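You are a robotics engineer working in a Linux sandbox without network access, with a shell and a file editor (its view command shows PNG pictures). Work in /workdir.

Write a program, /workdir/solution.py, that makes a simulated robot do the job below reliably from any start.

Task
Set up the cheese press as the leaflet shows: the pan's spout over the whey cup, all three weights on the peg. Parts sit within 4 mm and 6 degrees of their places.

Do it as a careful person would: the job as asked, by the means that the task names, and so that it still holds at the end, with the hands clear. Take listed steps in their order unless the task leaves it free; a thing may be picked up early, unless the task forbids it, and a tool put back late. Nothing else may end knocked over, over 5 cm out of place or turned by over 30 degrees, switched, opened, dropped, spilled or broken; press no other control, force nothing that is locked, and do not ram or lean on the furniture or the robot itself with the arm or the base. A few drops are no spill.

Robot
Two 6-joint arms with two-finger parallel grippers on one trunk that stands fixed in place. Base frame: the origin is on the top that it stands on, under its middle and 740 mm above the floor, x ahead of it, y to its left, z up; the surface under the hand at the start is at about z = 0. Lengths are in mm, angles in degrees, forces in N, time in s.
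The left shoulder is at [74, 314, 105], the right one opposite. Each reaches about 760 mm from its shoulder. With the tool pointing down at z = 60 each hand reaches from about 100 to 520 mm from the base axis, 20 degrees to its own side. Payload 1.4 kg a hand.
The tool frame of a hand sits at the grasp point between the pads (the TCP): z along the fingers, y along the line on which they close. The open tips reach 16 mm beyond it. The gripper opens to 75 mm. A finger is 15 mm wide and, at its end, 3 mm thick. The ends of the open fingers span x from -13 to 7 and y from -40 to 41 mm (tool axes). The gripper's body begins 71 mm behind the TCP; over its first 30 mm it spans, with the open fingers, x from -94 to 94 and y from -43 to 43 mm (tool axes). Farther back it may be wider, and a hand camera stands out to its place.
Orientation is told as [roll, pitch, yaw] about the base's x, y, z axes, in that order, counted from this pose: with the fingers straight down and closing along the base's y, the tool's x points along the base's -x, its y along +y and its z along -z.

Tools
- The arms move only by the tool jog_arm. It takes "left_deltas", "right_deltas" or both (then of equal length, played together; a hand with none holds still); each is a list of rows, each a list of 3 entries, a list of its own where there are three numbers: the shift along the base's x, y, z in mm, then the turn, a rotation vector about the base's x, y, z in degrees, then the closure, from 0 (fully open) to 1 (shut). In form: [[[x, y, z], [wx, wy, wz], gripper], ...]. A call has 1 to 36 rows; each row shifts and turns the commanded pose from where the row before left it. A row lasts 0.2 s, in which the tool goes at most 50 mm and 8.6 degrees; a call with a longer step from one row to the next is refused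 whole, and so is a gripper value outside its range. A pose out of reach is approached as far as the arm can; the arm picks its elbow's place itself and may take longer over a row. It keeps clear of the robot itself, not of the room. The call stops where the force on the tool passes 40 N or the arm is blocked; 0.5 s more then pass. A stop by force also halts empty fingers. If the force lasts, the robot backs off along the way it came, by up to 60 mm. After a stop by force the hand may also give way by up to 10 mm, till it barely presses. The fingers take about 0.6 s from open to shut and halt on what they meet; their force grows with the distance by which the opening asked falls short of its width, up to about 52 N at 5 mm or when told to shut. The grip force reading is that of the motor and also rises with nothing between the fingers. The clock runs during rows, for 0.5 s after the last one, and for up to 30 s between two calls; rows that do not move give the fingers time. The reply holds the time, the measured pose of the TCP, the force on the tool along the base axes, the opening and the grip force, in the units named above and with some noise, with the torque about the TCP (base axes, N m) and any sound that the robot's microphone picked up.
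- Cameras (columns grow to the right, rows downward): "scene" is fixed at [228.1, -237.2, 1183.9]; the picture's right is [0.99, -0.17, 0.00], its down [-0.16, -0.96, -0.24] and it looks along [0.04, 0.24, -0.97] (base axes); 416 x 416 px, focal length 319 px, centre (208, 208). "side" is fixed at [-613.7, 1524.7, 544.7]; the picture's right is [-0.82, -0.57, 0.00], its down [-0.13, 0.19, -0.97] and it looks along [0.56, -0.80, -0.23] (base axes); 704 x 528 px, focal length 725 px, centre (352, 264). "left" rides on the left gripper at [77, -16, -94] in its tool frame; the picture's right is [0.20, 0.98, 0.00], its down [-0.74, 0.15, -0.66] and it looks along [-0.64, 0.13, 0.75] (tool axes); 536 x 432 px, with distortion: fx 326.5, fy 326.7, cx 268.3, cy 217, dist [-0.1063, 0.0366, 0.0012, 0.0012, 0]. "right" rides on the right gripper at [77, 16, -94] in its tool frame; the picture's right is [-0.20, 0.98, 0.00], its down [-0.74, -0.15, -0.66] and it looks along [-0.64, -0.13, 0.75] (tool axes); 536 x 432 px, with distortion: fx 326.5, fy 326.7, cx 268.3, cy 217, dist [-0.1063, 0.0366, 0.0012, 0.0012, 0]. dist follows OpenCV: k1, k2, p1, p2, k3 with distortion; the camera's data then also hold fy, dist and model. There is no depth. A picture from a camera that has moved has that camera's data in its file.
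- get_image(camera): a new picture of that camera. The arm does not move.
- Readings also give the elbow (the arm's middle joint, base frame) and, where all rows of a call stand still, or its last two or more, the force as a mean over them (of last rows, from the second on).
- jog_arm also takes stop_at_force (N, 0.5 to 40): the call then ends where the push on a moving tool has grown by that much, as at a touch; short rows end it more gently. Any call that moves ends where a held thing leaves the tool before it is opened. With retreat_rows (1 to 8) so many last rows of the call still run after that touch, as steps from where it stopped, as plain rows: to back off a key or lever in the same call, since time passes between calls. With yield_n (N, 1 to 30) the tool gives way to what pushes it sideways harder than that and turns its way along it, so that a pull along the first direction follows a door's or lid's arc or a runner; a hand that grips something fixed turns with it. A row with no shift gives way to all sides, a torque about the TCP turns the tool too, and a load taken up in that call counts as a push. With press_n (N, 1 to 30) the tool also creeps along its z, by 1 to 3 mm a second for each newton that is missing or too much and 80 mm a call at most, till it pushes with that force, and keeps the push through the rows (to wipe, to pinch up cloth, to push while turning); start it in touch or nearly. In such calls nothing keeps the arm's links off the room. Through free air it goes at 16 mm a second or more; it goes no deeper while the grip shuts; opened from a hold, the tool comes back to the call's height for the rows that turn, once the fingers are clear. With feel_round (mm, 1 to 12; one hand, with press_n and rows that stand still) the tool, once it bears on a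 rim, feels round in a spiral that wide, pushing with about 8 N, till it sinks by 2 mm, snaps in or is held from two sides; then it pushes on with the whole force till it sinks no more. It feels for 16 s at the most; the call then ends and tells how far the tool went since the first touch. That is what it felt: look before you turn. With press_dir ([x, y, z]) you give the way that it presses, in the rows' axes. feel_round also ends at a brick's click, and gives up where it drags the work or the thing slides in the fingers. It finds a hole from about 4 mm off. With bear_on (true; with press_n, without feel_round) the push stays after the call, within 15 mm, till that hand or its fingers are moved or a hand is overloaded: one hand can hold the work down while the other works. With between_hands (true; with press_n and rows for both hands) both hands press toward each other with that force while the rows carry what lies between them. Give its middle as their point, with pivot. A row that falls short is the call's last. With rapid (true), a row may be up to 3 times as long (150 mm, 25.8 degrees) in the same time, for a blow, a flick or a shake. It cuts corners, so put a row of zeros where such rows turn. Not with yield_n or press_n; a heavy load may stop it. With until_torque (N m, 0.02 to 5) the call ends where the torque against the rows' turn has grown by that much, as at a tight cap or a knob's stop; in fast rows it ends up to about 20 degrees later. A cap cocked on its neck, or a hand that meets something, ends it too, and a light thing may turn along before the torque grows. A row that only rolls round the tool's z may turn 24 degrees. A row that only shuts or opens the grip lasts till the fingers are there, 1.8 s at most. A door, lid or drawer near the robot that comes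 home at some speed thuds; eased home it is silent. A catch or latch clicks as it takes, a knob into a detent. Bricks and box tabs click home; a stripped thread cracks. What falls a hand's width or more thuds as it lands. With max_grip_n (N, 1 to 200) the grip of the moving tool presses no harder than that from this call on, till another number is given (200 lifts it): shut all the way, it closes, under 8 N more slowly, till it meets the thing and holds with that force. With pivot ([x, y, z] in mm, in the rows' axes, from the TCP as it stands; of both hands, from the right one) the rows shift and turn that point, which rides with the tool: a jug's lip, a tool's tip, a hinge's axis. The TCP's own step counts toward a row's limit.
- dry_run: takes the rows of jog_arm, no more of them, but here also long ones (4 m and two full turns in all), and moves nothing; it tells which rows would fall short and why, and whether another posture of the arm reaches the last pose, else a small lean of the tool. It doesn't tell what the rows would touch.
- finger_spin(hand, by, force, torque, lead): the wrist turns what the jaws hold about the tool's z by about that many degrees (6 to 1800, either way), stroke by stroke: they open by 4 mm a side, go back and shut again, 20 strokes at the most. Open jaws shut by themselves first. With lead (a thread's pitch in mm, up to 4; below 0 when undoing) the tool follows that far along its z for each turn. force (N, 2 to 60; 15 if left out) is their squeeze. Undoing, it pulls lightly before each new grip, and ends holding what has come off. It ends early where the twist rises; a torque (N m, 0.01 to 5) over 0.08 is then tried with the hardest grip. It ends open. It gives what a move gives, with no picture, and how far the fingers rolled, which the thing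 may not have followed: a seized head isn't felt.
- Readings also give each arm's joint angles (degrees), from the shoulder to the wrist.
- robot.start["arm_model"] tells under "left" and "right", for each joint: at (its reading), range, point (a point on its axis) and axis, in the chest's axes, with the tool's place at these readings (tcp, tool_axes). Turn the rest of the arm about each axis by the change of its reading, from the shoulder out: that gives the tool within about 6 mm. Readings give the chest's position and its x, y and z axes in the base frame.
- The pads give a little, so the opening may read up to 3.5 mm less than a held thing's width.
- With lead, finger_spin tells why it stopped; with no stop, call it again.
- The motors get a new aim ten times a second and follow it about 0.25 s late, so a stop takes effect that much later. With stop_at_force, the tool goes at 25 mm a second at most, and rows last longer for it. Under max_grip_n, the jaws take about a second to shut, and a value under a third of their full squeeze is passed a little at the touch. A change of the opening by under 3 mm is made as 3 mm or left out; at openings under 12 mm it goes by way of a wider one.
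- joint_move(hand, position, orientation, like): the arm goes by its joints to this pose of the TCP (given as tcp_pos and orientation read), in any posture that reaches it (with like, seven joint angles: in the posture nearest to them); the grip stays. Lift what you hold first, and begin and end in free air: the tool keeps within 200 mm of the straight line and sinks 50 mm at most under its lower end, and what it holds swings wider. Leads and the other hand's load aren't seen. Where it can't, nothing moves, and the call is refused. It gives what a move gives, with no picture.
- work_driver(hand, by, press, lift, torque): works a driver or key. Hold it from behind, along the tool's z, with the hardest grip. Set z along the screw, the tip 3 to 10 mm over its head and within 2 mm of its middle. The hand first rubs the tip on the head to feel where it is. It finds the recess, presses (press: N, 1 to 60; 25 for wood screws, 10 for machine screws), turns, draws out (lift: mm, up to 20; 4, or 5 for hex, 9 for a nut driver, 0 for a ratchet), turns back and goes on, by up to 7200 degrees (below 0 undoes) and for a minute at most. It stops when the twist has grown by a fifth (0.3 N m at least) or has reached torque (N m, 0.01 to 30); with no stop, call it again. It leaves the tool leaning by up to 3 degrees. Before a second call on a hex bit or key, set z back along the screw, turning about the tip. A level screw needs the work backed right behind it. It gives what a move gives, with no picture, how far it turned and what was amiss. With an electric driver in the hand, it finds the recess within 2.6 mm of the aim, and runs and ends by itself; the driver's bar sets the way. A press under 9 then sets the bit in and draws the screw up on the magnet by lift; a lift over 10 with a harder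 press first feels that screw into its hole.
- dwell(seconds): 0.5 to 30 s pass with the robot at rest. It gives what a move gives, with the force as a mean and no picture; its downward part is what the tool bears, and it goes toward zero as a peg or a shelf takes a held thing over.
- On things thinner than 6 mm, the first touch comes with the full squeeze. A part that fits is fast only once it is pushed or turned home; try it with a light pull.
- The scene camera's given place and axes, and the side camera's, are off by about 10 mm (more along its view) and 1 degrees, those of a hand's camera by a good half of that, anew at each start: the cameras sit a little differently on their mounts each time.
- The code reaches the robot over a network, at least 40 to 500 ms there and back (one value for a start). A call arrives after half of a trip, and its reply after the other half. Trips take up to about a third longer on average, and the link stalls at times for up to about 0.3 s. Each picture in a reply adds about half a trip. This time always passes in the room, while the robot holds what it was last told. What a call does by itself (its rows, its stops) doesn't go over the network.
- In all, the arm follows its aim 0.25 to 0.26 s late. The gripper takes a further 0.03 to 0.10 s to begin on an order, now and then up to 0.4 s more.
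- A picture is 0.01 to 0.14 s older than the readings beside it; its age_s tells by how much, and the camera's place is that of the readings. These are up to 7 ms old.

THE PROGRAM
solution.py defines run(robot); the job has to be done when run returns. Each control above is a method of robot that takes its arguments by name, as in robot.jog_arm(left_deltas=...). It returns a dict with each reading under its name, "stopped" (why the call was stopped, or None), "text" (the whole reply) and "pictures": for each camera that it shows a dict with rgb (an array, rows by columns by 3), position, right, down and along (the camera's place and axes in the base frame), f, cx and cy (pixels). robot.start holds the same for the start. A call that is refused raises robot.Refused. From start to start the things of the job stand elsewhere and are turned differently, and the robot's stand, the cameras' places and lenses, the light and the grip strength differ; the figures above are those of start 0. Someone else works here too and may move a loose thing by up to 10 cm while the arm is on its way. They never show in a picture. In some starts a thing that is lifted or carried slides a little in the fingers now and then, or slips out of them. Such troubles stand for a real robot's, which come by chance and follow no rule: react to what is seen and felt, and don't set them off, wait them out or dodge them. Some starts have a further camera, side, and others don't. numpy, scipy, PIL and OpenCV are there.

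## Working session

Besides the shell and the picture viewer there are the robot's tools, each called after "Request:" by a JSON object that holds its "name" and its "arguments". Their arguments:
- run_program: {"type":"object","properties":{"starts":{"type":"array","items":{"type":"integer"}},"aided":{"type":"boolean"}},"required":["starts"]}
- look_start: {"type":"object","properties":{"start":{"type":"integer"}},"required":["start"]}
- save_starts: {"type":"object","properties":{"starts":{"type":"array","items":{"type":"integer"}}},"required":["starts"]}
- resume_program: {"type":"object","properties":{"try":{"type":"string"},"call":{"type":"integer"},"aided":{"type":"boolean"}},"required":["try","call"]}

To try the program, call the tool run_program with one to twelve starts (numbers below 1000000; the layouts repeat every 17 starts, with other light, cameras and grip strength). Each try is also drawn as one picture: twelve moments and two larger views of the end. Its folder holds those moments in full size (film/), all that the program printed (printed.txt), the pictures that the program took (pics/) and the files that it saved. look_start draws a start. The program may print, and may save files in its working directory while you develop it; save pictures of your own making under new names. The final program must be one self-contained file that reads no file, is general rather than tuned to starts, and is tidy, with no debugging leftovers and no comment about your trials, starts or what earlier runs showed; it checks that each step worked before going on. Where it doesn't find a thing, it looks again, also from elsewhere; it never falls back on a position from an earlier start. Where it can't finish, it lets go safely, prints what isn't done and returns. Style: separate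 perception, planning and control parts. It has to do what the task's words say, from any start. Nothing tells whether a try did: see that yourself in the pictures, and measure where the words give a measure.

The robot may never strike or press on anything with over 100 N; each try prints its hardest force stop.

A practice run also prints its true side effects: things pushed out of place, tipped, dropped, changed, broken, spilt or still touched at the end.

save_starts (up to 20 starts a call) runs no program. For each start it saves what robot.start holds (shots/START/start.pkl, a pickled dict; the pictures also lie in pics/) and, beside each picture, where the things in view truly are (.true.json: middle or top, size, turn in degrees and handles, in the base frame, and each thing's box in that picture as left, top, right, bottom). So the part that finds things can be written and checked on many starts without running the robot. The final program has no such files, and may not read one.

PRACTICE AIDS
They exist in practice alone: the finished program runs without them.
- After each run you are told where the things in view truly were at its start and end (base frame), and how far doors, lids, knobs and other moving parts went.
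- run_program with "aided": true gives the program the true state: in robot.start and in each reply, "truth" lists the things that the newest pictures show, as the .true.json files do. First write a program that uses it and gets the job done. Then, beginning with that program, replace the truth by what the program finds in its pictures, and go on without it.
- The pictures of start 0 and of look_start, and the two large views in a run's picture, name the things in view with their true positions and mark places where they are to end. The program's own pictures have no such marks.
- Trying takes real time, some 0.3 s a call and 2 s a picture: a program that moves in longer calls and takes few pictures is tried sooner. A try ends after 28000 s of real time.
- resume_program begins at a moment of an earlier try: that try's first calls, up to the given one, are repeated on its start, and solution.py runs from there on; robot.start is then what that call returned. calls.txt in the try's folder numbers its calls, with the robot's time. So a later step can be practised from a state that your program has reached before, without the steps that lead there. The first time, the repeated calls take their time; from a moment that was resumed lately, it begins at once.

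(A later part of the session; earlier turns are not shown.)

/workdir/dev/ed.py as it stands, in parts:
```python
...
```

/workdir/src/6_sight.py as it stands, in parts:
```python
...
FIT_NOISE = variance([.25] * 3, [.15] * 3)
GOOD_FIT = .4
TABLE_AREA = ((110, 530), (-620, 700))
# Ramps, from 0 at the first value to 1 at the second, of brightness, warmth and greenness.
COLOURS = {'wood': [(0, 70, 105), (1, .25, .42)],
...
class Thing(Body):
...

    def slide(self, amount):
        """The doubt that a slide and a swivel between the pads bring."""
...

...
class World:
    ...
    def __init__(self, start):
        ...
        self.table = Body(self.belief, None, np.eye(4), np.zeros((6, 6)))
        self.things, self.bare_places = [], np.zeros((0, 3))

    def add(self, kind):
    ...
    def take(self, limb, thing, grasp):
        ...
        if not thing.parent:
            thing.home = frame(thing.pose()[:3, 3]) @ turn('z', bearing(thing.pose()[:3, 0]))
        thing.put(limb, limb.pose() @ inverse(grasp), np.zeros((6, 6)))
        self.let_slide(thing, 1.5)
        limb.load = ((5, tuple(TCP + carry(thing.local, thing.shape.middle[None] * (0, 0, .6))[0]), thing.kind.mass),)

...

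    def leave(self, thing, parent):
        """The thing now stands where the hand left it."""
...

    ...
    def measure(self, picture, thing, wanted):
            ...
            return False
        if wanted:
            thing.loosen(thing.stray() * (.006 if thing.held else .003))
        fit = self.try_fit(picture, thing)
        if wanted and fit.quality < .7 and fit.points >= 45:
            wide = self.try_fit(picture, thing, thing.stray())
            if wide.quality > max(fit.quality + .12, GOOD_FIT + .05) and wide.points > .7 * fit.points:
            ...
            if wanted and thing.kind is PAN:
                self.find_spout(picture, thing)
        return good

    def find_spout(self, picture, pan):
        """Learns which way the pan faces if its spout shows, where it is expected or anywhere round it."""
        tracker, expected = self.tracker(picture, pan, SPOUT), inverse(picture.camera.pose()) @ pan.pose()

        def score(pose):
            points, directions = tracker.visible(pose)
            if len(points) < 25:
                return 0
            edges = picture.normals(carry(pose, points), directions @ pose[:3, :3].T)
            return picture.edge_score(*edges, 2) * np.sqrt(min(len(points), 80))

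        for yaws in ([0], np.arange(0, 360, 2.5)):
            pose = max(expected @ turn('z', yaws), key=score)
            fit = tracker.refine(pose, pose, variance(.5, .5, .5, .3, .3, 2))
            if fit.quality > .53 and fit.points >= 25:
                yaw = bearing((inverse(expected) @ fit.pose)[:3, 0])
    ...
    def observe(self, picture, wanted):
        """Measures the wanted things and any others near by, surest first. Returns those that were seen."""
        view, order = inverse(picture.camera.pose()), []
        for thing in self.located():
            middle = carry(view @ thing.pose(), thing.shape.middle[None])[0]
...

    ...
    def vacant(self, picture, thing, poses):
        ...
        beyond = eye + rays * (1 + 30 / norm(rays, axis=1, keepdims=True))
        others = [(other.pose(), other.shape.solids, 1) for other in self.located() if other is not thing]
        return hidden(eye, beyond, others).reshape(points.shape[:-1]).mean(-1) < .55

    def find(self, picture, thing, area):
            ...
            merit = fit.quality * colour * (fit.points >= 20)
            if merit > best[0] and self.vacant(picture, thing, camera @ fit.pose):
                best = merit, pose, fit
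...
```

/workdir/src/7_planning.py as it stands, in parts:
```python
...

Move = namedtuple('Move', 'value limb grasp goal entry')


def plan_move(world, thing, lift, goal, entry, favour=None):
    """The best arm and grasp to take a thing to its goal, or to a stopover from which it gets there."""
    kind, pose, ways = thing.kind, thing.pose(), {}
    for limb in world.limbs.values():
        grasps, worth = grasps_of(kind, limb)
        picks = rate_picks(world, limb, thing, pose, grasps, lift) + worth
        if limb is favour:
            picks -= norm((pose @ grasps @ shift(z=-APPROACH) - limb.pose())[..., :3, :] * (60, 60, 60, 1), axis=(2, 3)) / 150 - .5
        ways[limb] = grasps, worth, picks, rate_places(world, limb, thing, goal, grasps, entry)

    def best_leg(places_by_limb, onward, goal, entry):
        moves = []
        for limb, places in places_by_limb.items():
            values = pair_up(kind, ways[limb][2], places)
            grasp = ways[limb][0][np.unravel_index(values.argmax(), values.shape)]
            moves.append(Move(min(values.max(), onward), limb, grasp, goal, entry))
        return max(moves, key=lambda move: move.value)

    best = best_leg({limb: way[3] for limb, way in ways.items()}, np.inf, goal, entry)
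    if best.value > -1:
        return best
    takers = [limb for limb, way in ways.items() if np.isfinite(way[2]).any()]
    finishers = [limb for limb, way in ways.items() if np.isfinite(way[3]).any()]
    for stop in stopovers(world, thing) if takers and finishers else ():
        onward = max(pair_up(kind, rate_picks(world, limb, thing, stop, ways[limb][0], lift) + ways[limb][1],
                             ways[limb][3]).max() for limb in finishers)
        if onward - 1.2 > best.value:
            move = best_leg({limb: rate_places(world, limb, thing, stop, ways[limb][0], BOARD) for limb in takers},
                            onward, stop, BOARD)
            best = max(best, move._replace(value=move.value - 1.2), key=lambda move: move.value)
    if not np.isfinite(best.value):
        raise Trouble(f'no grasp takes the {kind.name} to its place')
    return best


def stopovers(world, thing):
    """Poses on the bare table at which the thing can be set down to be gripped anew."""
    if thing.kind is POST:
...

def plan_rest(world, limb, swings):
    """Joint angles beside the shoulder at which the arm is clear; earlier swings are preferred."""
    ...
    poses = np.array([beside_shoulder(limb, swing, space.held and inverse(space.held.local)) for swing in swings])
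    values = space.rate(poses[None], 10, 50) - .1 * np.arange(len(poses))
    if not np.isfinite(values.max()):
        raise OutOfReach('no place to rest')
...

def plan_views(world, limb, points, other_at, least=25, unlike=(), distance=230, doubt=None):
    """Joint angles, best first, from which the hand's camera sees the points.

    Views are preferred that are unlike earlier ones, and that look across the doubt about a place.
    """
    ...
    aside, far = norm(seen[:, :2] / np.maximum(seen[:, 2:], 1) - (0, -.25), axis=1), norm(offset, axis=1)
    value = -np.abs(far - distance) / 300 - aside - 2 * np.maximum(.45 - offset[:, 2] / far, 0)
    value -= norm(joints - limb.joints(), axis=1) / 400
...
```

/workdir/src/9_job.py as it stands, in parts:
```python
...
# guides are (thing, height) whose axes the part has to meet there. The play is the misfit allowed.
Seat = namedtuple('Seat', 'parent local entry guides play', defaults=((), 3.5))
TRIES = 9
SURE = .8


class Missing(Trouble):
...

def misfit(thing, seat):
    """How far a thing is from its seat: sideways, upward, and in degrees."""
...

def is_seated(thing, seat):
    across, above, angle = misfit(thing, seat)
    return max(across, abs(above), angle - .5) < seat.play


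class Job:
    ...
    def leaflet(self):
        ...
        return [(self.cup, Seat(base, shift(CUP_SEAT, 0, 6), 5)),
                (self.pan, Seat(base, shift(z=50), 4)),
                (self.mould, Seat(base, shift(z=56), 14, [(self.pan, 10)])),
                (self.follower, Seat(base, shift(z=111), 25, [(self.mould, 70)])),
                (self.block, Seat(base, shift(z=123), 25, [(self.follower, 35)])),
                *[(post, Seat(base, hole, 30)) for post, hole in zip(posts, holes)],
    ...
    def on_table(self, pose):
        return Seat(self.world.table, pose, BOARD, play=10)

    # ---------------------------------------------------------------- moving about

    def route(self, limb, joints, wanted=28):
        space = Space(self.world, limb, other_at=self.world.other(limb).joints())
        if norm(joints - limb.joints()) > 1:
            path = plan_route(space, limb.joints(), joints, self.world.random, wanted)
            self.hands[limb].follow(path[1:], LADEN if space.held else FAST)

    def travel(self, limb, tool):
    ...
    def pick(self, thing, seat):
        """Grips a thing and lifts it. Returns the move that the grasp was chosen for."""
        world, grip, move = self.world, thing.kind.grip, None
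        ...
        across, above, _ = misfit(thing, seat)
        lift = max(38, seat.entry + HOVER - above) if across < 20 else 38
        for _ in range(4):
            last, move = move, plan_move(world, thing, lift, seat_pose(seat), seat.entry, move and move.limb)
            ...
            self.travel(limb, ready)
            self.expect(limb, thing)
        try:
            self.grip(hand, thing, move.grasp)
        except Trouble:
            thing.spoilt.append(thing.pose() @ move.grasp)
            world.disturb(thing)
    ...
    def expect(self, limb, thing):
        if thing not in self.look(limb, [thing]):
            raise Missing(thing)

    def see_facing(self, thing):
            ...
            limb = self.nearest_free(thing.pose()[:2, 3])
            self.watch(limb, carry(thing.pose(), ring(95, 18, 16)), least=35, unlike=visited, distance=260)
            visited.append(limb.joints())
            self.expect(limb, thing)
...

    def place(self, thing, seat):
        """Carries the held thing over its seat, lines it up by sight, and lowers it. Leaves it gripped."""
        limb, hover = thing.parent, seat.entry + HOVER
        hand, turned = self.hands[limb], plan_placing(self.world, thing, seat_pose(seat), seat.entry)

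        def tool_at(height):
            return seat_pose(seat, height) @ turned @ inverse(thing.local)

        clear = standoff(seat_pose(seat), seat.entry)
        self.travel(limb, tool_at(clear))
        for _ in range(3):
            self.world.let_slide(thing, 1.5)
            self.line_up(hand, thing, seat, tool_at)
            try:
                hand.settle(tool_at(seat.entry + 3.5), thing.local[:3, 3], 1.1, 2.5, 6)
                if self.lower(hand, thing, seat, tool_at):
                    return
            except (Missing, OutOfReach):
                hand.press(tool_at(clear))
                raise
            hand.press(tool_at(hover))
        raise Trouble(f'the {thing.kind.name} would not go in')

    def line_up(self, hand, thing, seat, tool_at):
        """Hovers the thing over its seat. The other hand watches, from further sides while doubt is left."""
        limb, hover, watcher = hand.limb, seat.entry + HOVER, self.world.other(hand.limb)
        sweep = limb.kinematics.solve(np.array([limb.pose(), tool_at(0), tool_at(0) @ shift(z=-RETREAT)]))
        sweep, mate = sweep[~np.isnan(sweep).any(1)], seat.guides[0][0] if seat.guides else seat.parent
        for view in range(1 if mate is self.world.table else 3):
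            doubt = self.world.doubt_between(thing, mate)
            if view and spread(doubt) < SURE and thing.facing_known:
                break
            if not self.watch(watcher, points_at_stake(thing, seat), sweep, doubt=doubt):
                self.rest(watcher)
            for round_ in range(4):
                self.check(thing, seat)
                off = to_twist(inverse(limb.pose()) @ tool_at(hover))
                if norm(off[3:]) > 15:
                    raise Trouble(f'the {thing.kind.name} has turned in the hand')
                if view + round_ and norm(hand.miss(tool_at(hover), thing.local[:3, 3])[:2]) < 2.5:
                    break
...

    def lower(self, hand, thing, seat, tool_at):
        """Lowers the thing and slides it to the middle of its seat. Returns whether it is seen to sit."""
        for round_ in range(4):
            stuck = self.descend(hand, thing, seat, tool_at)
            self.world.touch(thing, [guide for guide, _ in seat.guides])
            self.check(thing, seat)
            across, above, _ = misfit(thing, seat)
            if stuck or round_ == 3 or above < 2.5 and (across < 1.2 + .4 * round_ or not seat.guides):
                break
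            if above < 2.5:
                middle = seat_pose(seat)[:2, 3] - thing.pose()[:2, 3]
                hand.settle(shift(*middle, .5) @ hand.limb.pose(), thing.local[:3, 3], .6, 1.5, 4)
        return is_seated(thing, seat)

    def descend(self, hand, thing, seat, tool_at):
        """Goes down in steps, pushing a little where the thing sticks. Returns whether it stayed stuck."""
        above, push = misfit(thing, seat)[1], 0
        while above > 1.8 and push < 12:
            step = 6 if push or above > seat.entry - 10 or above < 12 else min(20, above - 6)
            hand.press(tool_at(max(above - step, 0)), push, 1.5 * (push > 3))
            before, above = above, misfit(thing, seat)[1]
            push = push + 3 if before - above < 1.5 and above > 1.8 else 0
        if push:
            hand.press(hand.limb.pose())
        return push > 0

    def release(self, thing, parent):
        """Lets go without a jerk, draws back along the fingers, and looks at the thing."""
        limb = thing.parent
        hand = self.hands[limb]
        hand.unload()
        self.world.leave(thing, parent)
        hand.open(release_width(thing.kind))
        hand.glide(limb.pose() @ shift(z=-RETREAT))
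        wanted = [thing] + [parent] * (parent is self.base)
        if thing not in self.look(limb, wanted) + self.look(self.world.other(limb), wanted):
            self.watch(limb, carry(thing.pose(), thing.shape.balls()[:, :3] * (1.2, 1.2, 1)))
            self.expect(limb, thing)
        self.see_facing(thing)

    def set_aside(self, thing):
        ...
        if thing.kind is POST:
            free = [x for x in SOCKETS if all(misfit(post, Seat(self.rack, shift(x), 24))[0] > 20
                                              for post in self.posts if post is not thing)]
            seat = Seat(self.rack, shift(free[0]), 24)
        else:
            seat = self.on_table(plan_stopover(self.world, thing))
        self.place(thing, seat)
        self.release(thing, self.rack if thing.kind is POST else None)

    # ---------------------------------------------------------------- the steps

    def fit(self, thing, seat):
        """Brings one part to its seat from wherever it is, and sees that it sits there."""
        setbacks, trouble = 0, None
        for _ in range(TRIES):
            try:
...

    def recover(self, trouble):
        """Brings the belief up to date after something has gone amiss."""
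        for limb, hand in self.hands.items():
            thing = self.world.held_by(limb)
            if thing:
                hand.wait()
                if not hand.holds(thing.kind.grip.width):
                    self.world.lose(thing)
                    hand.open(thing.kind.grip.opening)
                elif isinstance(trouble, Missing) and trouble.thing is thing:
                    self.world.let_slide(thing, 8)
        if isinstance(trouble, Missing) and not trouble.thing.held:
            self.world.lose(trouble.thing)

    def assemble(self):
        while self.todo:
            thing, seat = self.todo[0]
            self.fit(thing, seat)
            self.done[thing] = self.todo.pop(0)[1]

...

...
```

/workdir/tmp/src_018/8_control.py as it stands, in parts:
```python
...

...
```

View /workdir/tmp/a.png

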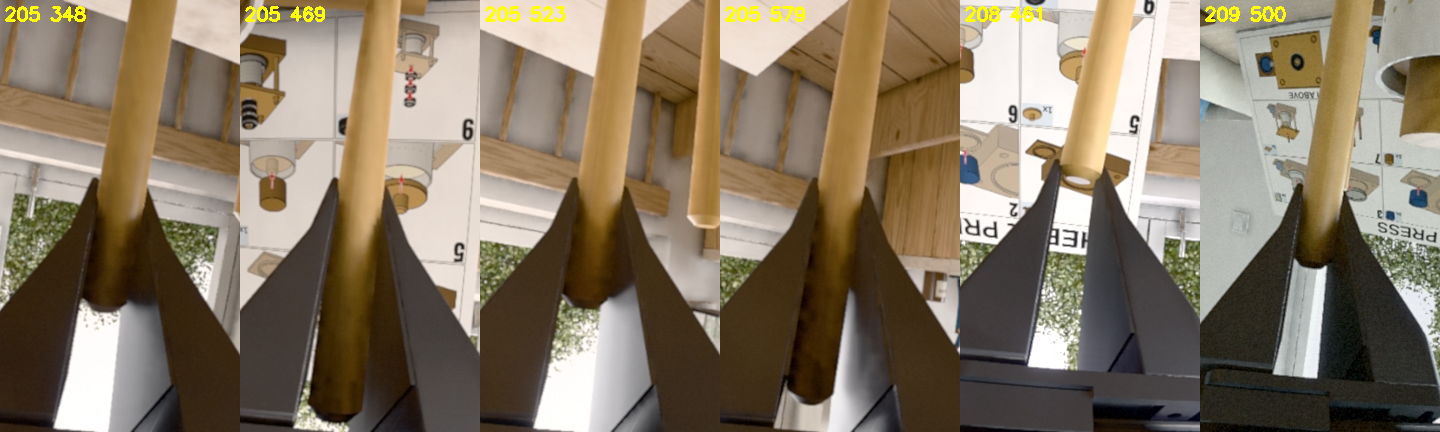

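```bash
cd /workdir && cp -r src tmp/src_019 && cat > tmp/e1.py <<'E'
exec(open('/workdir/dev/ed.py').read())
P='/workdir/src/7_planning.py'
cut(P,"Move = namedtuple(","def plan_rest(",'''Move = namedtuple('Move', 'value limb grasp goal entry')
Load = namedtuple('Load', 'shape local')
Ways = namedtuple('Ways', 'grasps worth picks places')


def plan_move(world, thing, lift, goal, entry, favour=None):
    """The best arm and grasp to take a thing to its goal, or to a stopover from which it gets there."""
    kind, pose, arms = thing.kind, thing.pose(), {}
    for limb in world.limbs.values():
        grasps, worth = grasps_of(kind, limb)
        picks = rate_picks(world, limb, thing, pose, grasps, lift) + worth
        if limb is favour:
            away = (pose @ grasps @ shift(z=-APPROACH) - limb.pose()) * (60, 60, 60, 1)
            picks -= norm(away, axis=(2, 3)) / 150 - .5
        arms[limb] = Ways(grasps, worth, picks, rate_places(world, limb, thing, goal, grasps, entry))

    def moves_of(limb, places, goal, entry):
        """The best move for each manner of grip, best first."""
        values = pair_up(kind, arms[limb].picks, places)
        return ranked(Move(row.max(), limb, grasps[row.argmax()], goal, entry)
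                      for grasps, row in zip(arms[limb].grasps, values))

    def first_open(moves):
        return next((move for move in ranked(moves)[:5]
                     if can_carry(world, thing, move, shift(z=lift) @ pose @ move.grasp)), None)

    direct = [move for limb, ways in arms.items() for move in moves_of(limb, ways.places, goal, entry)[:3]]
    best = first_open(direct)
    if best and best.value > -1:
        return best
    takers = [limb for limb, ways in arms.items() if np.isfinite(ways.picks).any()]
    finishers = {limb: ways for limb, ways in arms.items() if np.isfinite(ways.places).any()}
    relays = []
    for stop in stopovers(world, thing) if takers and finishers else ():
        onward = max(pair_up(kind, rate_picks(world, limb, thing, stop, ways.grasps, lift) + ways.worth,
                             ways.places).max() for limb, ways in finishers.items())
        for limb in takers if onward - 1.2 > (best.value if best else -np.inf) else ():
            places = rate_places(world, limb, thing, stop, arms[limb].grasps, BOARD)
            relays += [move._replace(value=min(move.value, onward) - 1.2)
                       for move in moves_of(limb, places, stop, BOARD)[:1]]
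    moves = ranked(filter(None, (best, first_open(relays)))) or ranked(direct + relays)
    if not moves:
        raise Trouble(f'no grasp takes the {kind.name} to its place')
    return moves[0]


def ranked(moves):
    return sorted((move for move in moves if np.isfinite(move.value)), key=lambda move: -move.value)


def can_carry(world, thing, move, start):
    """Whether a route leads from the start, a pose of the tool, to over the move's goal."""
    space = Space(world, move.limb, thing.kind.grip.width, [thing], loaded=False)
    space.held = Load(thing.shape, inverse(move.grasp))
    try:
        turned = plan_placing(world, move.limb, thing, move.grasp, move.goal, move.entry)
        end = move.goal @ shift(z=standoff(move.goal, move.entry)) @ turned @ move.grasp
        plan_route(space, *space.solve(np.array([start, end])), world.random)
    except Trouble:
        return False
    return True


def stopovers(world, thing):
    """Poses at which the thing can be set down to be gripped anew: on the bare table, or where others stood."""
    if thing.kind is POST:
        return []
    turns = turn('z', np.arange(0, thing.kind.period or 1, 45))
    obstacles = [(other.shape, other.pose()) for other in world.located() if other is not thing]
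    obstacles += [(shape, np.eye(4)) for shape in [LEAFLET, BASIN, POLE] + COLUMNS]

    def choose(places, count):
        poses = (frame(places)[:, None] @ turns).reshape(-1, 4, 4)
        balls, chosen = carry_balls(poses, thing.shape.balls()), []
        room = np.min([shape_gap(shape, pose, balls) for shape, pose in obstacles], axis=0)
        overhang = KDTree(places[:, :2]).query(balls[..., :2])[0].max(1)
        for i in np.argsort(overhang - room + norm(poses[:, :2, 3] - (280, 0), axis=1) / 10):
            apart = (norm((poses[i] - pose) * (100, 100, 0, 1)) > 60 for pose in chosen)
            if len(chosen) < count and room[i] > 20 and all(apart):
                chosen.append(poses[i])
        return chosen

    vacated = np.array([place for place, radius in world.vacated if radius >= thing.shape.half[1]])
    return [pose for places in (world.bare_places, vacated) if len(places)
            for pose in choose(places, 6 + 2 * len(turns))]


def plan_placing(world, limb, thing, grasp, goal, entry):
    """The turn of the thing on its goal, as far as the part allows one, that suits the arm best."""
    turns = turn('z', np.arange(0, 360, thing.kind.period or 5))
    values = rate_places(world, limb, thing, goal, turns @ grasp, entry, -1.5)
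    if not np.isfinite(values.max()):
        raise Trouble(f'the {thing.kind.name} lies badly in the hand')
    return turns[values.argmax()]


def plan_stopover(world, thing):
    """A good place to put the held thing down, or else where it was taken from."""
    limb, grasp = thing.parent, inverse(thing.local)
    grasps = turn('z', np.arange(0, 360, thing.kind.period or 10)) @ grasp
    moves = ranked(Move(rate_places(world, limb, thing, stop, grasps, BOARD, -1.5).max() + world.random.uniform(0, 1.5),
                        limb, grasp, stop, BOARD) for stop in stopovers(world, thing))
    return next((move.goal for move in moves[:8] if can_carry(world, thing, move, limb.pose())), thing.home)


''')
sub(P,("""    values = space.rate(poses[None], 10, 50) - .1 * np.arange(len(poses))
""","""    poses = shift(z=max(space.floor - 135, 0)) @ poses
    values = space.rate(poses[None], 10, 50) - .1 * np.arange(len(poses))
"""),
("unlike=(), distance=230, doubt=None):","unlike=(), distance=230, doubt=None, steep=.45):"),
("np.maximum(.45 - offset[:, 2] / far, 0)","np.maximum(steep - offset[:, 2] / far, 0)"),
("Views are preferred that are unlike earlier ones, and that look across the doubt about a place.",
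 "Views are preferred that are steep enough (a sine), unlike earlier ones, and across the doubt about a place."))

P='/workdir/src/8_control.py'
cut(P,"        for attempt in range(tries + 1):","    def press(",'''        bias, before = self.bias.copy(), np.inf
        for attempt in range(tries + 1):
            miss, turned = self.miss(tool, point), norm(to_twist(inverse(tool) @ self.limb.pose())[3:])
            if norm(miss[:2]) < across and abs(miss[2]) < along and turned < 1:
                return True
            if norm(miss) > max(18, .7 * before):
                self.bias = bias
                self.glide(self.limb.pose(), free=False)
                raise Stopped(f'the {self.name} arm is held up')
            if attempt < tries:
                self.glide(tool)
            before = norm(miss)
        return False

''')

P='/workdir/src/6_sight.py'
sub(P,("""        self.things, self.bare_places = [], np.zeros((0, 3))
""","""        self.things, self.suspects = [], []
        self.bare_places, self.vacated = np.zeros((0, 3)), []
"""),
("""turn('z', bearing(thing.pose()[:3, 0]))
        thing.put(limb""","""turn('z', bearing(thing.pose()[:3, 0]))
            if tilt(thing.pose()) < 4:
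                self.vacated.append((thing.home[:3, 3], thing.shape.half[1]))
        thing.put(limb"""),
("""    def leave(self, thing, parent):""","""    def drop(self, thing, pose):
        \"\"\"The held thing has probably fallen on to this place.\"\"\"
        thing.put(thing.parent, frame(pose[:3, 3]) @ turn('z', bearing(thing.pose()[:3, 0])), thing.stray())

    def leave(self, thing, parent):"""),
("""        if wanted:
            thing.loosen(thing.stray() * (.006 if thing.held else .003))
""","""        if wanted:
            thing.loosen(thing.stray() * (.006 if thing.held else .003))
        if thing.kind is POST and thing.parent is picture.limb:
            self.find_end(picture, thing)
"""),
("""                self.find_spout(picture, thing)
        return good
""","""                self.find_spout(picture, thing)
        elif not thing.parent and fit.points >= 100 and fit.quality < (.32 if thing.kind is BASE else .2):
            if all(norm(place - thing.pose()[:2, 3]) > 20 for place in thing.refuted):
                self.suspects.append(thing)
        return good

    def find_end(self, picture, post):
        \"\"\"Learns how far a post has slid along itself from where its top shows between the fingers.\"\"\"
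        pose = inverse(picture.camera.pose()) @ post.pose()
        heights = np.arange(inverse(post.local)[2, 3] - 25, 235, .5)
        strips = turn('z', bearing(inverse(pose)[:3, 3]) + np.arange(-20, 21, 5))
        pixels = picture.project(carry(pose @ strips, np.outer(heights, (0, 0, 1)) + (8, 0, 0)))
        shades = np.log(cv2.remap(picture.image, pixels.astype(np.float32), None, cv2.INTER_LINEAR) + 25)
        change = np.median(norm(shades[:, 4:] - shades[:, :-4], axis=2), axis=0) * picture.holds(pixels).all(0)[4:]
        ends = heights[4:][change > POST_END_CONTRAST]
        if len(ends) and abs(ends[0] - POST_END) > 6:
            post.put(post.parent, post.pose() @ shift(z=ends[0] - POST_END), post.slide(2))
"""),
("GOOD_FIT = .4\n","GOOD_FIT = .4\nPOST_END, POST_END_CONTRAST = 182, .35\n"),
("        view, order = inverse(picture.camera.pose()), []\n","        view, order, self.suspects = inverse(picture.camera.pose()), [], []\n"),
("""        others = [(other.pose(), other.shape.solids, 1) for other in self.located() if other is not thing]
        return hidden(eye, beyond, others).reshape(points.shape[:-1]).mean(-1) < .55
""","""        others = [other for other in self.located() if thing not in (other, other.parent)]
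        covered = hidden(eye, beyond, [(other.pose(), other.shape.solids, 1) for other in others])
        free = covered.reshape(points.shape[:-1]).mean(-1) < .55
        for other in others if thing.last_place is None else ():
            free &= other.shape.distance(carry(inverse(other.pose()), poses[..., :3, 3] * (1, 1, 0) + (0, 0, 3))) > 0
        return free
"""),
("self.vacant(picture, thing, camera @ fit.pose):","self.vacant(picture, thing, camera @ fit.pose[None])[0]:"),
)
E
python3 tmp/e1.py && cat > tmp/t_end.py <<'E'
exec(open('/workdir/dev/dv.py').read())
import re
rows=[]
for d in sorted(_g.glob('/workdir/runs/01[89]_start*')):
    log=open(d+'/out.txt').read()
    for blk in re.split(r'^fit ',log,flags=re.M):
        if not blk.startswith('pos'): continue
        ns=[int(n) for n in re.findall(r'#(\d+) see',blk)];got=0
        for n in ns[2:]:
            W,name,data,truth=_load(f'{d}/raw/{n:03d}.pkl')
            post=W.held_by(W.limbs[name])
            if not post or got>=3: continue
            got+=1
            W,picture=shot(d[-12:],n);post=W.held_by(picture.limb)
            pose = inverse(picture.camera.pose()) @ post.pose();h=inverse(post.local)[2, 3]
            heights = np.arange(h - 25, 235, .5)
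            strips = turn('z', bearing(inverse(pose)[:3, 3]) + np.arange(-20, 21, 5))
            pixels = picture.project(carry(pose @ strips, np.outer(heights, (0, 0, 1)) + (8, 0, 0)))
            shades = np.log(cv2.remap(picture.image, pixels.astype(np.float32), None, cv2.INTER_LINEAR) + 25)
            change = np.median(norm(shades[:, 4:] - shades[:, :-4], axis=2), axis=0) * picture.holds(pixels).all(0)[4:]
            z=heights[4:];e=z[change>.35]
            rows.append((d[-3:],n,round(h),round(change[z<175].max(),2),round(change[(z>=176)&(z<191)].max(),2),e[0] if len(e) else 0))
pickle.dump(rows,open('/workdir/tmp/end.pkl','wb'))
a=np.array([r[3:] for r in rows]);print(len(a),'pre',np.percentile(a[:,0],[50,90,97]).round(2).tolist(),'end',np.percentile(a[:,1],[3,10,25,50]).round(2).tolist(),np.percentile(a[:,2],[5,25,50,75,95]))
print([tuple(map(str,r)) for r in rows if r[3]>.22 or r[5]>188])
E
python3 tmp/t_end.py 2>&1 | tr -d "'" | cut -c1-2500
```

```text
234 pre [0.26, 0.41, 0.54] end [0.8, 1.14, 1.98, 2.41] [150.1 180.5 182.3 184.  185.5]
[(114, 342, 155, 0.31, 1.98, 180.5), (114, 350, 157, 0.23, 2.86, 184.35266476375205), (114, 354, 157, 0.23, 2.85, 184.1888442628232), (114, 405, 155, 0.58, 1.88, 154.00000000000014), (114, 410, 157, 0.3, 2.05, 180.04736495608552), (114, 416, 158, 0.31, 2.29, 181.81060426223297), (114, 459, 155, 0.34, 2.05, 181.99999999999994), (114, 466, 156, 0.3, 2.74, 184.1584577214206), (114, 472, 156, 0.24, 2.81, 184.48317560379033), (114, 513, 125, 0.37, 3.22, 134.4999999999998), (114, 518, 125, 0.36, 2.6, 131.04401104127487), (114, 522, 124, 0.28, 2.72, 180.49791139064536), (115, 289, 155, 0.25, 2.84, 185.50000000000003), (115, 356, 155, 0.36, 1.82, 155.50000000000006), (115, 361, 158, 0.34, 2.2, 186.31353463826116), (115, 365, 157,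 0.3, 2.35, 185.85163881195865), (115, 463, 125, 0.26, 0.85, 181.61922095342644), (115, 469, 124, 0.25, 0.83, 181.83248796145165), (116, 504, 155, 0.24, 1.65, 177.50000000000006), (116, 509, 158, 0.28, 1.98, 181.83316431047967), (116, 513, 158, 0.29, 2.15, 181.06336928426109), (116, 556, 155, 0.27, 1.73, 183.49999999999994), (116, 627, 125, 0.33, 2.04, 182.50064957515679), (116, 631, 125, 0.24, 1.9, 183.56459783616015), (117, 346, 155, 0.26, 3.14, 181.99999999999997), (117, 403, 155, 0.36, 2.56, 154.99999999999997), (117, 408, 157, 0.37, 2.18, 159.23266320940317), (117, 412, 156, 0.33, 2.67, 182.72998479224626), (117, 461, 155, 0.33, 2.4, 183.0000000000002), (117, 507, 125, 0.29, 1.14, 181.9999999999999), (117, 512, 125, 0.34, 2.63, 181.06053145850535), (117, 516, 125, 0.3, 2.72, 181.297657309461), (118, 370, 155, 0.24, 3.01, 185.49999999999991), (118, 433, 155, 0.31, 1.65, 178.0), (118, 438, 159, 0.34, 2.76, 183.611696295973), (118, 442, 159, 0.38, 2.64, 165.54908239374902), (118, 487, 155, 0.24, 1.52, 181.49999999999994), (118, 498, 155, 0.24, 1.59, 184.3478348058107), (118, 546, 140, 0.26, 2.45, 184.10545237127113), (118, 550, 141, 0.32, 2.56, 186.00093748974425), (119, 351, 155, 0.34, 0.94, 185.99999999999991), (119, 359, 155, 0.27, 2.82, 182.50602384421558), (119, 365, 157, 0.3, 2.86, 184.71287483643394), (119, 420, 155, 0.35, 1.84, 181.50000000000009), (119, 425, 156, 0.51, 2.27, 158.40548495710803), (119, 429, 155, 0.43, 2.4, 158.41503613642973), (119, 484, 155, 0.24, 1.35, 182.50000000000009), (119, 541, 155, 0.41, 2.25, 158.65076723693093), (119, 547, 155, 0.45, 2.28, 158.10796348269113), (121, 315, 156, 0.27, 3.04, 182.56108665991152), (121, 360, 155, 0.27, 1.89, 183.49999999999997), (121, 365, 156, 0.28, 3.13, 182.52543325543195
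```

```bash
cd /workdir && sed -i 's/change>.35/change>.68/; s/^print(\[tuple.*/print([tuple(str(round(float(x),2)) for x in r) for r in rows if r[3]>.5 or not 176<r[5]<188])/' tmp/t_end.py && python3 tmp/t_end.py 2>&1 | tr -d "'" | sed 's/\.0,/,/g' | cut -c1-1500
```

```text
234 pre [0.26, 0.41, 0.54] end [0.8, 1.14, 1.98, 2.41] [179.7 182.3 184.1 184.9 187.4]
[(114, 405, 155, 0.58, 1.88, 179.0), (115, 303, 158, 0.11, 2.18, 188.58), (115, 458, 125, 0.18, 0.62, 200.5), (119, 425, 156, 0.51, 2.27, 184.41), (119, 495, 155, 0.18, 0.66, 212.19), (121, 464, 125, 0.19, 0.69, 189.5), (122, 569, 142, 0.51, 2.45, 183.0), (122, 627, 125, 0.54, 2.73, 182.01), (125, 485, 155, 0.52, 2.1, 184.51), (125, 605, 157, 0.37, 1.71, 190.21), (206, 522, 125, 0.24, 0.62, 200.5), (208, 461, 155, 2.2, 2.07, 150.0), (208, 467, 156, 1.52, 0.64, 150.97), (208, 473, 159, 1.76, 0.56, 153.47), (209, 500, 125, 3.07, 2.52, 143.0), (209, 506, 125, 2.84, 2.63, 143.66), (209, 512, 126, 2.72, 2.66, 143.79)]
```

```bash
cd /workdir && cat > tmp/e2.py <<'E'
exec(open('/workdir/dev/ed.py').read())
P='/workdir/src/6_sight.py'
sub(P,("POST_END, POST_END_CONTRAST = 182, .35","POST_END, POST_END_CONTRAST = 183, .7"),
("inverse(post.local)[2, 3] - 25, 235, .5)","min(inverse(post.local)[2, 3], 165) - 25, POST_END - 9, .5)"),
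("        if len(ends) and abs(ends[0] - POST_END) > 6:","        if len(ends):"),
("how far a post has slid along itself from where its top shows","how far a post has slid down from where its top shows"),
("""    def slide(self, amount):""","""    def gripped_at_end(self):
        \"\"\"Whether the held thing has slid down so far that the fingers have only its very top.\"\"\"
        return inverse(self.local)[2, 3] > max(self.kind.grip.heights) + 19

    def slide(self, amount):"""))

P='/workdir/src/9_job.py'
sub(P,("defaults=((), 3.5))","defaults=((), 3.2))"),
("""def is_seated(thing, seat):
    across, above, angle = misfit(thing, seat)
    return max(across, abs(above), angle - .5) < seat.play
""","""def is_seated(thing, seat, leeway=0):
    across, above, angle = misfit(thing, seat)
    return max(across, abs(above) - 1.2, angle - .8) < seat.play + leeway
"""),
("SURE = .8\n","SURE = .8\nLANDED = 3.5\n"),
("Seat(base, shift(z=50), 4))","Seat(base, shift(z=50), 4, play=2.7))"),
("14, [(self.pan, 10)]))","14, [(self.pan, 10)], 2.4))"),
("25, [(self.mould, 70)]))","25, [(self.mould, 70)], 2.4))"),
("25, [(self.follower, 35)]))","25, [(self.follower, 35)], 2.4))"),
("""        return Seat(self.world.table, pose, BOARD, play=10)
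""","""        return Seat(self.world.table, pose, BOARD, play=10)

    def sockets(self):
        return [Seat(self.rack, shift(x), 24) for x in SOCKETS]

    def seat_under(self, thing):
        \"\"\"The seat or the socket over which the thing is, if any.\"\"\"
        seats = [seat for part, seat in self.todo if part is thing] + self.sockets() * (thing.kind is POST)
        return next((seat for seat in seats if misfit(thing, seat)[0] < 12), None)
"""),
("""        lift = max(38, seat.entry + HOVER - above) if across < 20 else 38
""","""        lift = 0 if is_seated(thing, seat, 4) else max(38, (across < 20) * (seat.entry + HOVER - above))
"""),
('''"""Grips a thing and lifts it. Returns the move that the grasp was chosen for."""''',
 '''"""Grips a thing and lifts it, unless it only needs a nudge. Returns the move that the grasp is for."""'''),
("""        self.expect(limb, thing)
        return move
""","""        self.expect(limb, thing)
        if thing.gripped_at_end():
            raise Trouble(f'the {thing.kind.name} slid through the fingers')
        return move
"""),
("""        if thing not in self.look(limb, [thing]):
            raise Missing(thing)
""","""        \"\"\"Looks at a thing. Neither it nor any other that should show may be gone.\"\"\"
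        if thing not in self.look(limb, [thing]):
            raise Missing(thing)
        if self.world.suspects:
            raise Missing(self.world.suspects[0])

    def view(self, limb, thing, unlike=()):
        \"\"\"Takes a good look at a thing; at the pan from above, for its spout.\"\"\"
        points = carry(thing.pose(), thing.shape.balls()[:, :3] * (1.2, 1.2, 1))
        self.watch(limb, points, least=28, unlike=unlike, steep=steepness(thing))
        self.expect(limb, thing)
"""),
("""            self.watch(limb, carry(thing.pose(), ring(95, 18, 16)), least=35, unlike=visited, distance=260)
""","""            self.watch(limb, carry(thing.pose(), ring(95, 18, 16)), least=35, unlike=visited, distance=260)
"""),
("""def misfit(thing, seat):""","""def steepness(thing):
    return .8 if thing.kind is PAN else .45


def misfit(thing, seat):"""),
("points_at_stake(thing, seat), sweep, doubt=doubt):","points_at_stake(thing, seat), sweep, doubt=doubt, steep=steepness(thing)):"),
)
cut(P,"    def place(self","    def line_up(",'''    def place(self, thing, seat):
        """Carries the held thing over its seat, lines it up by sight, and lowers it. Leaves it gripped."""
        limb, hand, goal = thing.parent, self.hands[thing.parent], seat_pose(seat)
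        turned, clear = plan_placing(self.world, limb, thing, inverse(thing.local), goal, seat.entry), standoff(goal, seat.entry)

        def tool_at(height):
            return seat_pose(seat, height) @ turned @ inverse(thing.local)

        if is_seated(thing, seat, 4):
            turned = turned_as_it_is(thing, seat)
            self.post_watcher(thing, seat, tool_at)
            if self.lower(hand, thing, seat, tool_at):
                return
        self.draw_out(hand, thing)
        self.travel(limb, tool_at(clear))
        for _ in range(3):
            self.world.let_slide(thing, 1.5)
            self.line_up(hand, thing, seat, tool_at)
            try:
                hand.settle(tool_at(seat.entry + 3.5), thing.local[:3, 3], 1.1, 2.5, 6)
                if self.lower(hand, thing, seat, tool_at):
                    return
            except (Missing, OutOfReach):
                hand.press(tool_at(clear))
                raise
            hand.press(tool_at(seat.entry + HOVER))
        raise Trouble(f'the {thing.kind.name} would not go in')

    def draw_out(self, hand, thing):
        """Lifts the held thing straight out of the seat or socket that it may be in."""
        seat = self.seat_under(thing)
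        depth = seat.entry - misfit(thing, seat)[1] if seat else -np.inf
        if depth > -6:
            hand.settle(shift(z=depth + HOVER + 3) @ hand.limb.pose(), across=6, along=6, tries=2)

    def post_watcher(self, thing, seat, tool_at, doubt=None):
        """Brings the free hand to where it sees the held thing meet its seat, and is in nobody's way."""
        limb, watcher = thing.parent, self.world.other(thing.parent)
        sweep = limb.kinematics.solve(np.array([limb.pose(), tool_at(0), tool_at(0) @ shift(z=-RETREAT)]))
        sweep = sweep[~np.isnan(sweep).any(1)]
        if not self.watch(watcher, points_at_stake(thing, seat), sweep, doubt=doubt, steep=steepness(thing)):
            self.rest(watcher)

''')
cut(P,"        limb, hover, watcher = hand.limb","            for round_ in range(4):\n                self.check",'''        limb, hover, mate = hand.limb, seat.entry + HOVER, seat.guides[0][0] if seat.guides else seat.parent
        for view in range(1 if mate is self.world.table else 3):
            doubt = self.world.doubt_between(thing, mate)
            if view and spread(doubt) < SURE and thing.facing_known:
                break
            self.post_watcher(thing, seat, tool_at, doubt)
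''')
cut(P,"    def lower(self","    def release(",'''    def lower(self, hand, thing, seat, tool_at):
        """Lowers the thing and brings it to the middle of its seat. Returns whether it is seen to sit."""
        guides = [guide for guide, _ in seat.guides]
        stack = [thing] + [guide for guide in guides if guide.kind in (MOULD, FOLLOWER)]
        for round_ in range(5):
            stuck = self.descend(hand, thing, seat, tool_at)
            self.world.touch(thing, guides)
            self.check(thing, seat)
            _, above, angle = misfit(thing, seat)
            middle = seat_pose(seat)[:2, 3] - np.mean([part.pose()[:2, 3] for part in stack], axis=0)
            centred = norm(middle) < 1 + .3 * round_ + (seat.play - 2.4) / 2 if guides else True
            askew = thing.kind is PAN and angle > 2 + .4 * round_
            if stuck or round_ == 4 or above < LANDED and centred and not askew:
                break
            if above < LANDED:
                tool = tool_at(1.5) if askew else shift(*middle, np.clip(1.5 - above, 0, 1.5)) @ hand.limb.pose()
                hand.settle(tool, thing.local[:3, 3], .6, 1.5, 4)
        return is_seated(thing, seat, 1.2)

    def descend(self, hand, thing, seat, tool_at):
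        """Goes down in steps, pushing a little where the thing sticks. Returns whether it stayed stuck."""
        above, push = misfit(thing, seat)[1], 0
        while above > (LANDED if push else 2.6) and push < 12:
            step = 6 if push or above > seat.entry - 10 or above < 12 else min(20, above - 6)
            hand.press(tool_at(max(above - step, .5)), push, 1.5 * (push > 3))
            before, above = above, misfit(thing, seat)[1]
            push = push + 3 if before - above < 1.5 else 0
        if push:
            hand.press(hand.limb.pose())
        return push >= 12 and above > LANDED

''')
sub(P,("""        if thing not in self.look(limb, wanted) + self.look(self.world.other(limb), wanted):
            self.watch(limb, carry(thing.pose(), thing.shape.balls()[:, :3] * (1.2, 1.2, 1)))
            self.expect(limb, thing)
        self.see_facing(thing)
""","""        seen = self.look(limb, wanted) + self.look(self.world.other(limb), wanted)
        if thing not in seen or thing.kind is PAN:
            self.view(limb, thing)
        self.see_facing(thing)
"""),
("""            free = [x for x in SOCKETS if all(misfit(post, Seat(self.rack, shift(x), 24))[0] > 20
                                              for post in self.posts if post is not thing)]
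            seat = Seat(self.rack, shift(free[0]), 24)
""","""            others = [post for post in self.posts if post is not thing]
            seat = max(self.sockets(), key=lambda socket: min(misfit(post, socket)[0] for post in others))
"""),
("""                    self.place(thing, seat)
                    self.release(thing, seat.parent)
                    if is_seated(thing, seat):
                        return
""","""                    limb = thing.parent
                    self.place(thing, seat)
                    self.release(thing, seat.parent)
                    if not is_seated(thing, seat, leeway):
                        self.view(limb, thing, [limb.joints()])
                    if is_seated(thing, seat, leeway):
                        return
                    leeway = min(leeway + .6, 1.2)
"""),
("        setbacks, trouble = 0, None\n","        setbacks, trouble, leeway = 0, None, 0\n"),
("if not is_seated(thing, seat)]","if not is_seated(thing, seat, 3)]"),
("""def is_seated(thing""","""def turned_as_it_is(thing, seat):
    \"\"\"The turn on its seat that is nearest to how the thing lies.\"\"\"
    yaw, period = bearing((inverse(seat_pose(seat)) @ thing.pose())[:3, 0]), thing.kind.period
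    return turn('z', period * np.round(yaw / period) if period else yaw)


def is_seated(thing"""))
cut(P,"    def recover(self","    def assemble(",'''    def recover(self, trouble):
        """Brings the belief up to date after something has gone amiss."""
        missing = trouble.thing if isinstance(trouble, Missing) else None
        if missing and not missing.held:
            self.world.lose(missing)
        for limb, hand in self.hands.items():
            thing = self.world.held_by(limb)
            if not thing:
                continue
            hand.wait()
            if hand.holds(thing.kind.grip.width):
                self.world.let_slide(thing, 8 if thing is missing else 2)
                self.look(limb, [thing])
            if not hand.holds(thing.kind.grip.width) or thing.gripped_at_end() and self.seat_under(thing):
                self.follow_fall(hand, thing)

    def follow_fall(self, hand, thing):
        """A thing that has slipped is looked for in the seat under it, or else counts as lost."""
        seat = self.seat_under(thing)
        if seat:
            self.world.drop(thing, seat_pose(seat))
            self.release(thing, seat.parent)
        else:
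            self.world.lose(thing)
            hand.open(thing.kind.grip.opening)

''')
E
python3 tmp/e2.py && sed -n '/^def misfit/,/^class Job/p' src/9_job.py && cat dev/dry.py | head -60
```

```text
def misfit(thing, seat):
    """How far a thing is from its seat: sideways, upward, and in degrees."""
    offset, period = inverse(seat_pose(seat)) @ thing.pose(), thing.kind.period
    yaw = (bearing(offset[:3, 0]) + period / 2) % period - period / 2 if period else 0
    return norm(offset[:2, 3]), offset[2, 3], np.hypot(tilt(offset), yaw)


def turned_as_it_is(thing, seat):
    """The turn on its seat that is nearest to how the thing lies."""
    yaw, period = bearing((inverse(seat_pose(seat)) @ thing.pose())[:3, 0]), thing.kind.period
    return turn('z', period * np.round(yaw / period) if period else yaw)


def is_seated(thing, seat, leeway=0):
    across, above, angle = misfit(thing, seat)
    return max(across, abs(above) - 1.2, angle - .8) < seat.play + leeway


class Job:
"""plans the whole job on true layouts with a kinematic stand-in robot and no pictures"""
import sys,json,pickle,time,traceback;sys.path.insert(0,'/workdir/dev')
import lib;from lib import *
from collect import true_pose,NAMES
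class Fake:
    def __init__(s,st): s.start=st;s.T={h:read_tool(st,h) for h in('left','right')};s.w={h:75 for h in s.T};s.t=0;s.n=0
    Refused=KeyError
    def dry_run(s,**k): return {'text':''}
    def jog_arm(s,left_deltas=None,right_deltas=None,**k):
        h='left' if left_deltas else 'right';rows=left_deltas or right_deltas;assert len(rows)<=36
        for d,w,g in rows:
            assert norm(d)<=50 and norm(w)<=8.6,(d,w)
            s.T[h]=frame(s.T[h][:3,3]+d,spin(w)@s.T[h][:3,:3]);s.w[h]=75*(1-g) if g<1 else s.width
        s.t+=.2*len(rows)+.8;s.n+=1;T=s.T[h]
        return {'stopped':None,'text':'',h+'_tcp_pos':T[:3,3],h+'_orientation':Rotation.from_matrix((T@FINGERS_DOWN)[:3,:3]).as_euler('xyz',degrees=True),h+'_grip_width':s.w[h]}
lib.FRICTION[:]=1e-6;lib.STIFFNESS[:]=1e9;lib.JOINT_GIVE[:]=0
class J(Job):
    def picture(s,name): s.pics=getattr(s,'pics',0)+1
    def look(s,limb,wanted=()): s.picture(0);s.pan.facing_known=True;return list(wanted)
    def line_up(s,*a): s.world.doubt_between=lambda *a:np.eye(3)*.3;Job.line_up(s,*a)
    def recover(s,t): s.line.append(f'<{t} {[f.name for f in traceback.extract_tb(t.__traceback__)][1:3]}>');Job.recover(s,t)
    def lower(s,hand,thing,seat,tool_at): hand.glide(tool_at(0));return True
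    def watch(s,limb,points,*a,**k):
        ok=Job.watch(s,limb,points,*a,**k);d=norm(limb.camera.pose()[:3,3]-points.mean(0))
        if not ok or d>380: s.line.append(f'[{d:.0f}]' if ok else '[blind]')
    def pick(s,thing,seat):
        s.robot.width=thing.kind.grip.width;m=Job.pick(s,thing,seat)
        s.line.append(f"{thing.kind.name.split()[-1][:3]}:{s.hands[m.limb].name[0]}{180-tilt(m.grasp):.0f}/{m.value:.1f}"+('*' if norm(m.goal-seat_pose(seat))>25 else ''));return m
def setup(n,jit=0,seed=0):
    st=pickle.load(open(f'/workdir/shots/{n}/start.pkl','rb'));j=J(Fake(st));W=j.world;j.line=[];rng=np.random.default_rng(seed)
    tr=[true_pose(t) for t in json.load(open(f'/workdir/shots/{n}/pics/000_scene.true.json'))['things'] if t['name'] in NAMES];ws=iter(j.weights)
    for k,T in tr:
        if k=='post': continue
        t=next(ws) if k=='weight' else getattr(j,k);t.local=T;t.located=True
    P=np.array([T[:3,3] for k,T in tr if k=='post']);j.rack.local=frame(P[0])@turn('z',bearing(P[3]-P[0]));j.rack.located=True;j.rack.shape=rack(SOCKETS,False)
    for x in SOCKETS: p=W.add(POST);p.put(j.rack,j.rack.pose()@shift(x),np.eye(6));p.located=True;j.posts.append(p)
    j.todo=j.leaflet()
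    pl=mesh(range(130,470,15),range(-200,260,15),[0]);bs=[t for t in json.load(open(f'/workdir/shots/{n}/pics/000_scene.true.json'))['things'] if 'board' in t['name']]
    W.bare_places=pl[np.all([np.abs(pl[:,:2]-b['centre'][:2]).max(1)>160 for b in bs],0)&(j.base.shape.distance(carry(inverse(j.base.pose()),pl+[0,0,3]))>10)]
    for l in W.limbs.values(): l.errors[0]=rng.normal(0,jit,6);l.cached=None
    return j
if __name__=='__main__':
  for n in map(int,sys.argv[1:]):
    j=setup(n%17,2.5*(n>16),n);t0=time.time()
    try:
        j.unfold()
        for limb in j.hands:
            v=[]
            for _ in range(3): j.watch(limb,carry(j.base.pose(),ring(100,50,16)),least=45,unlike=v,distance=280);v.append(limb.joints())
            j.rest(limb)
        j.assemble();j.inspect();j.withdraw()
    except Trouble as e: j.line.append(f'TROUBLE {e} @{traceback.extract_tb(e.__traceback__)[-2].name}')
    print(n,f'cpu{time.time()-t0:.0f} sim{j.robot.t:.0f} calls{j.robot.n}',' '.join(j.line),flush=True)
```

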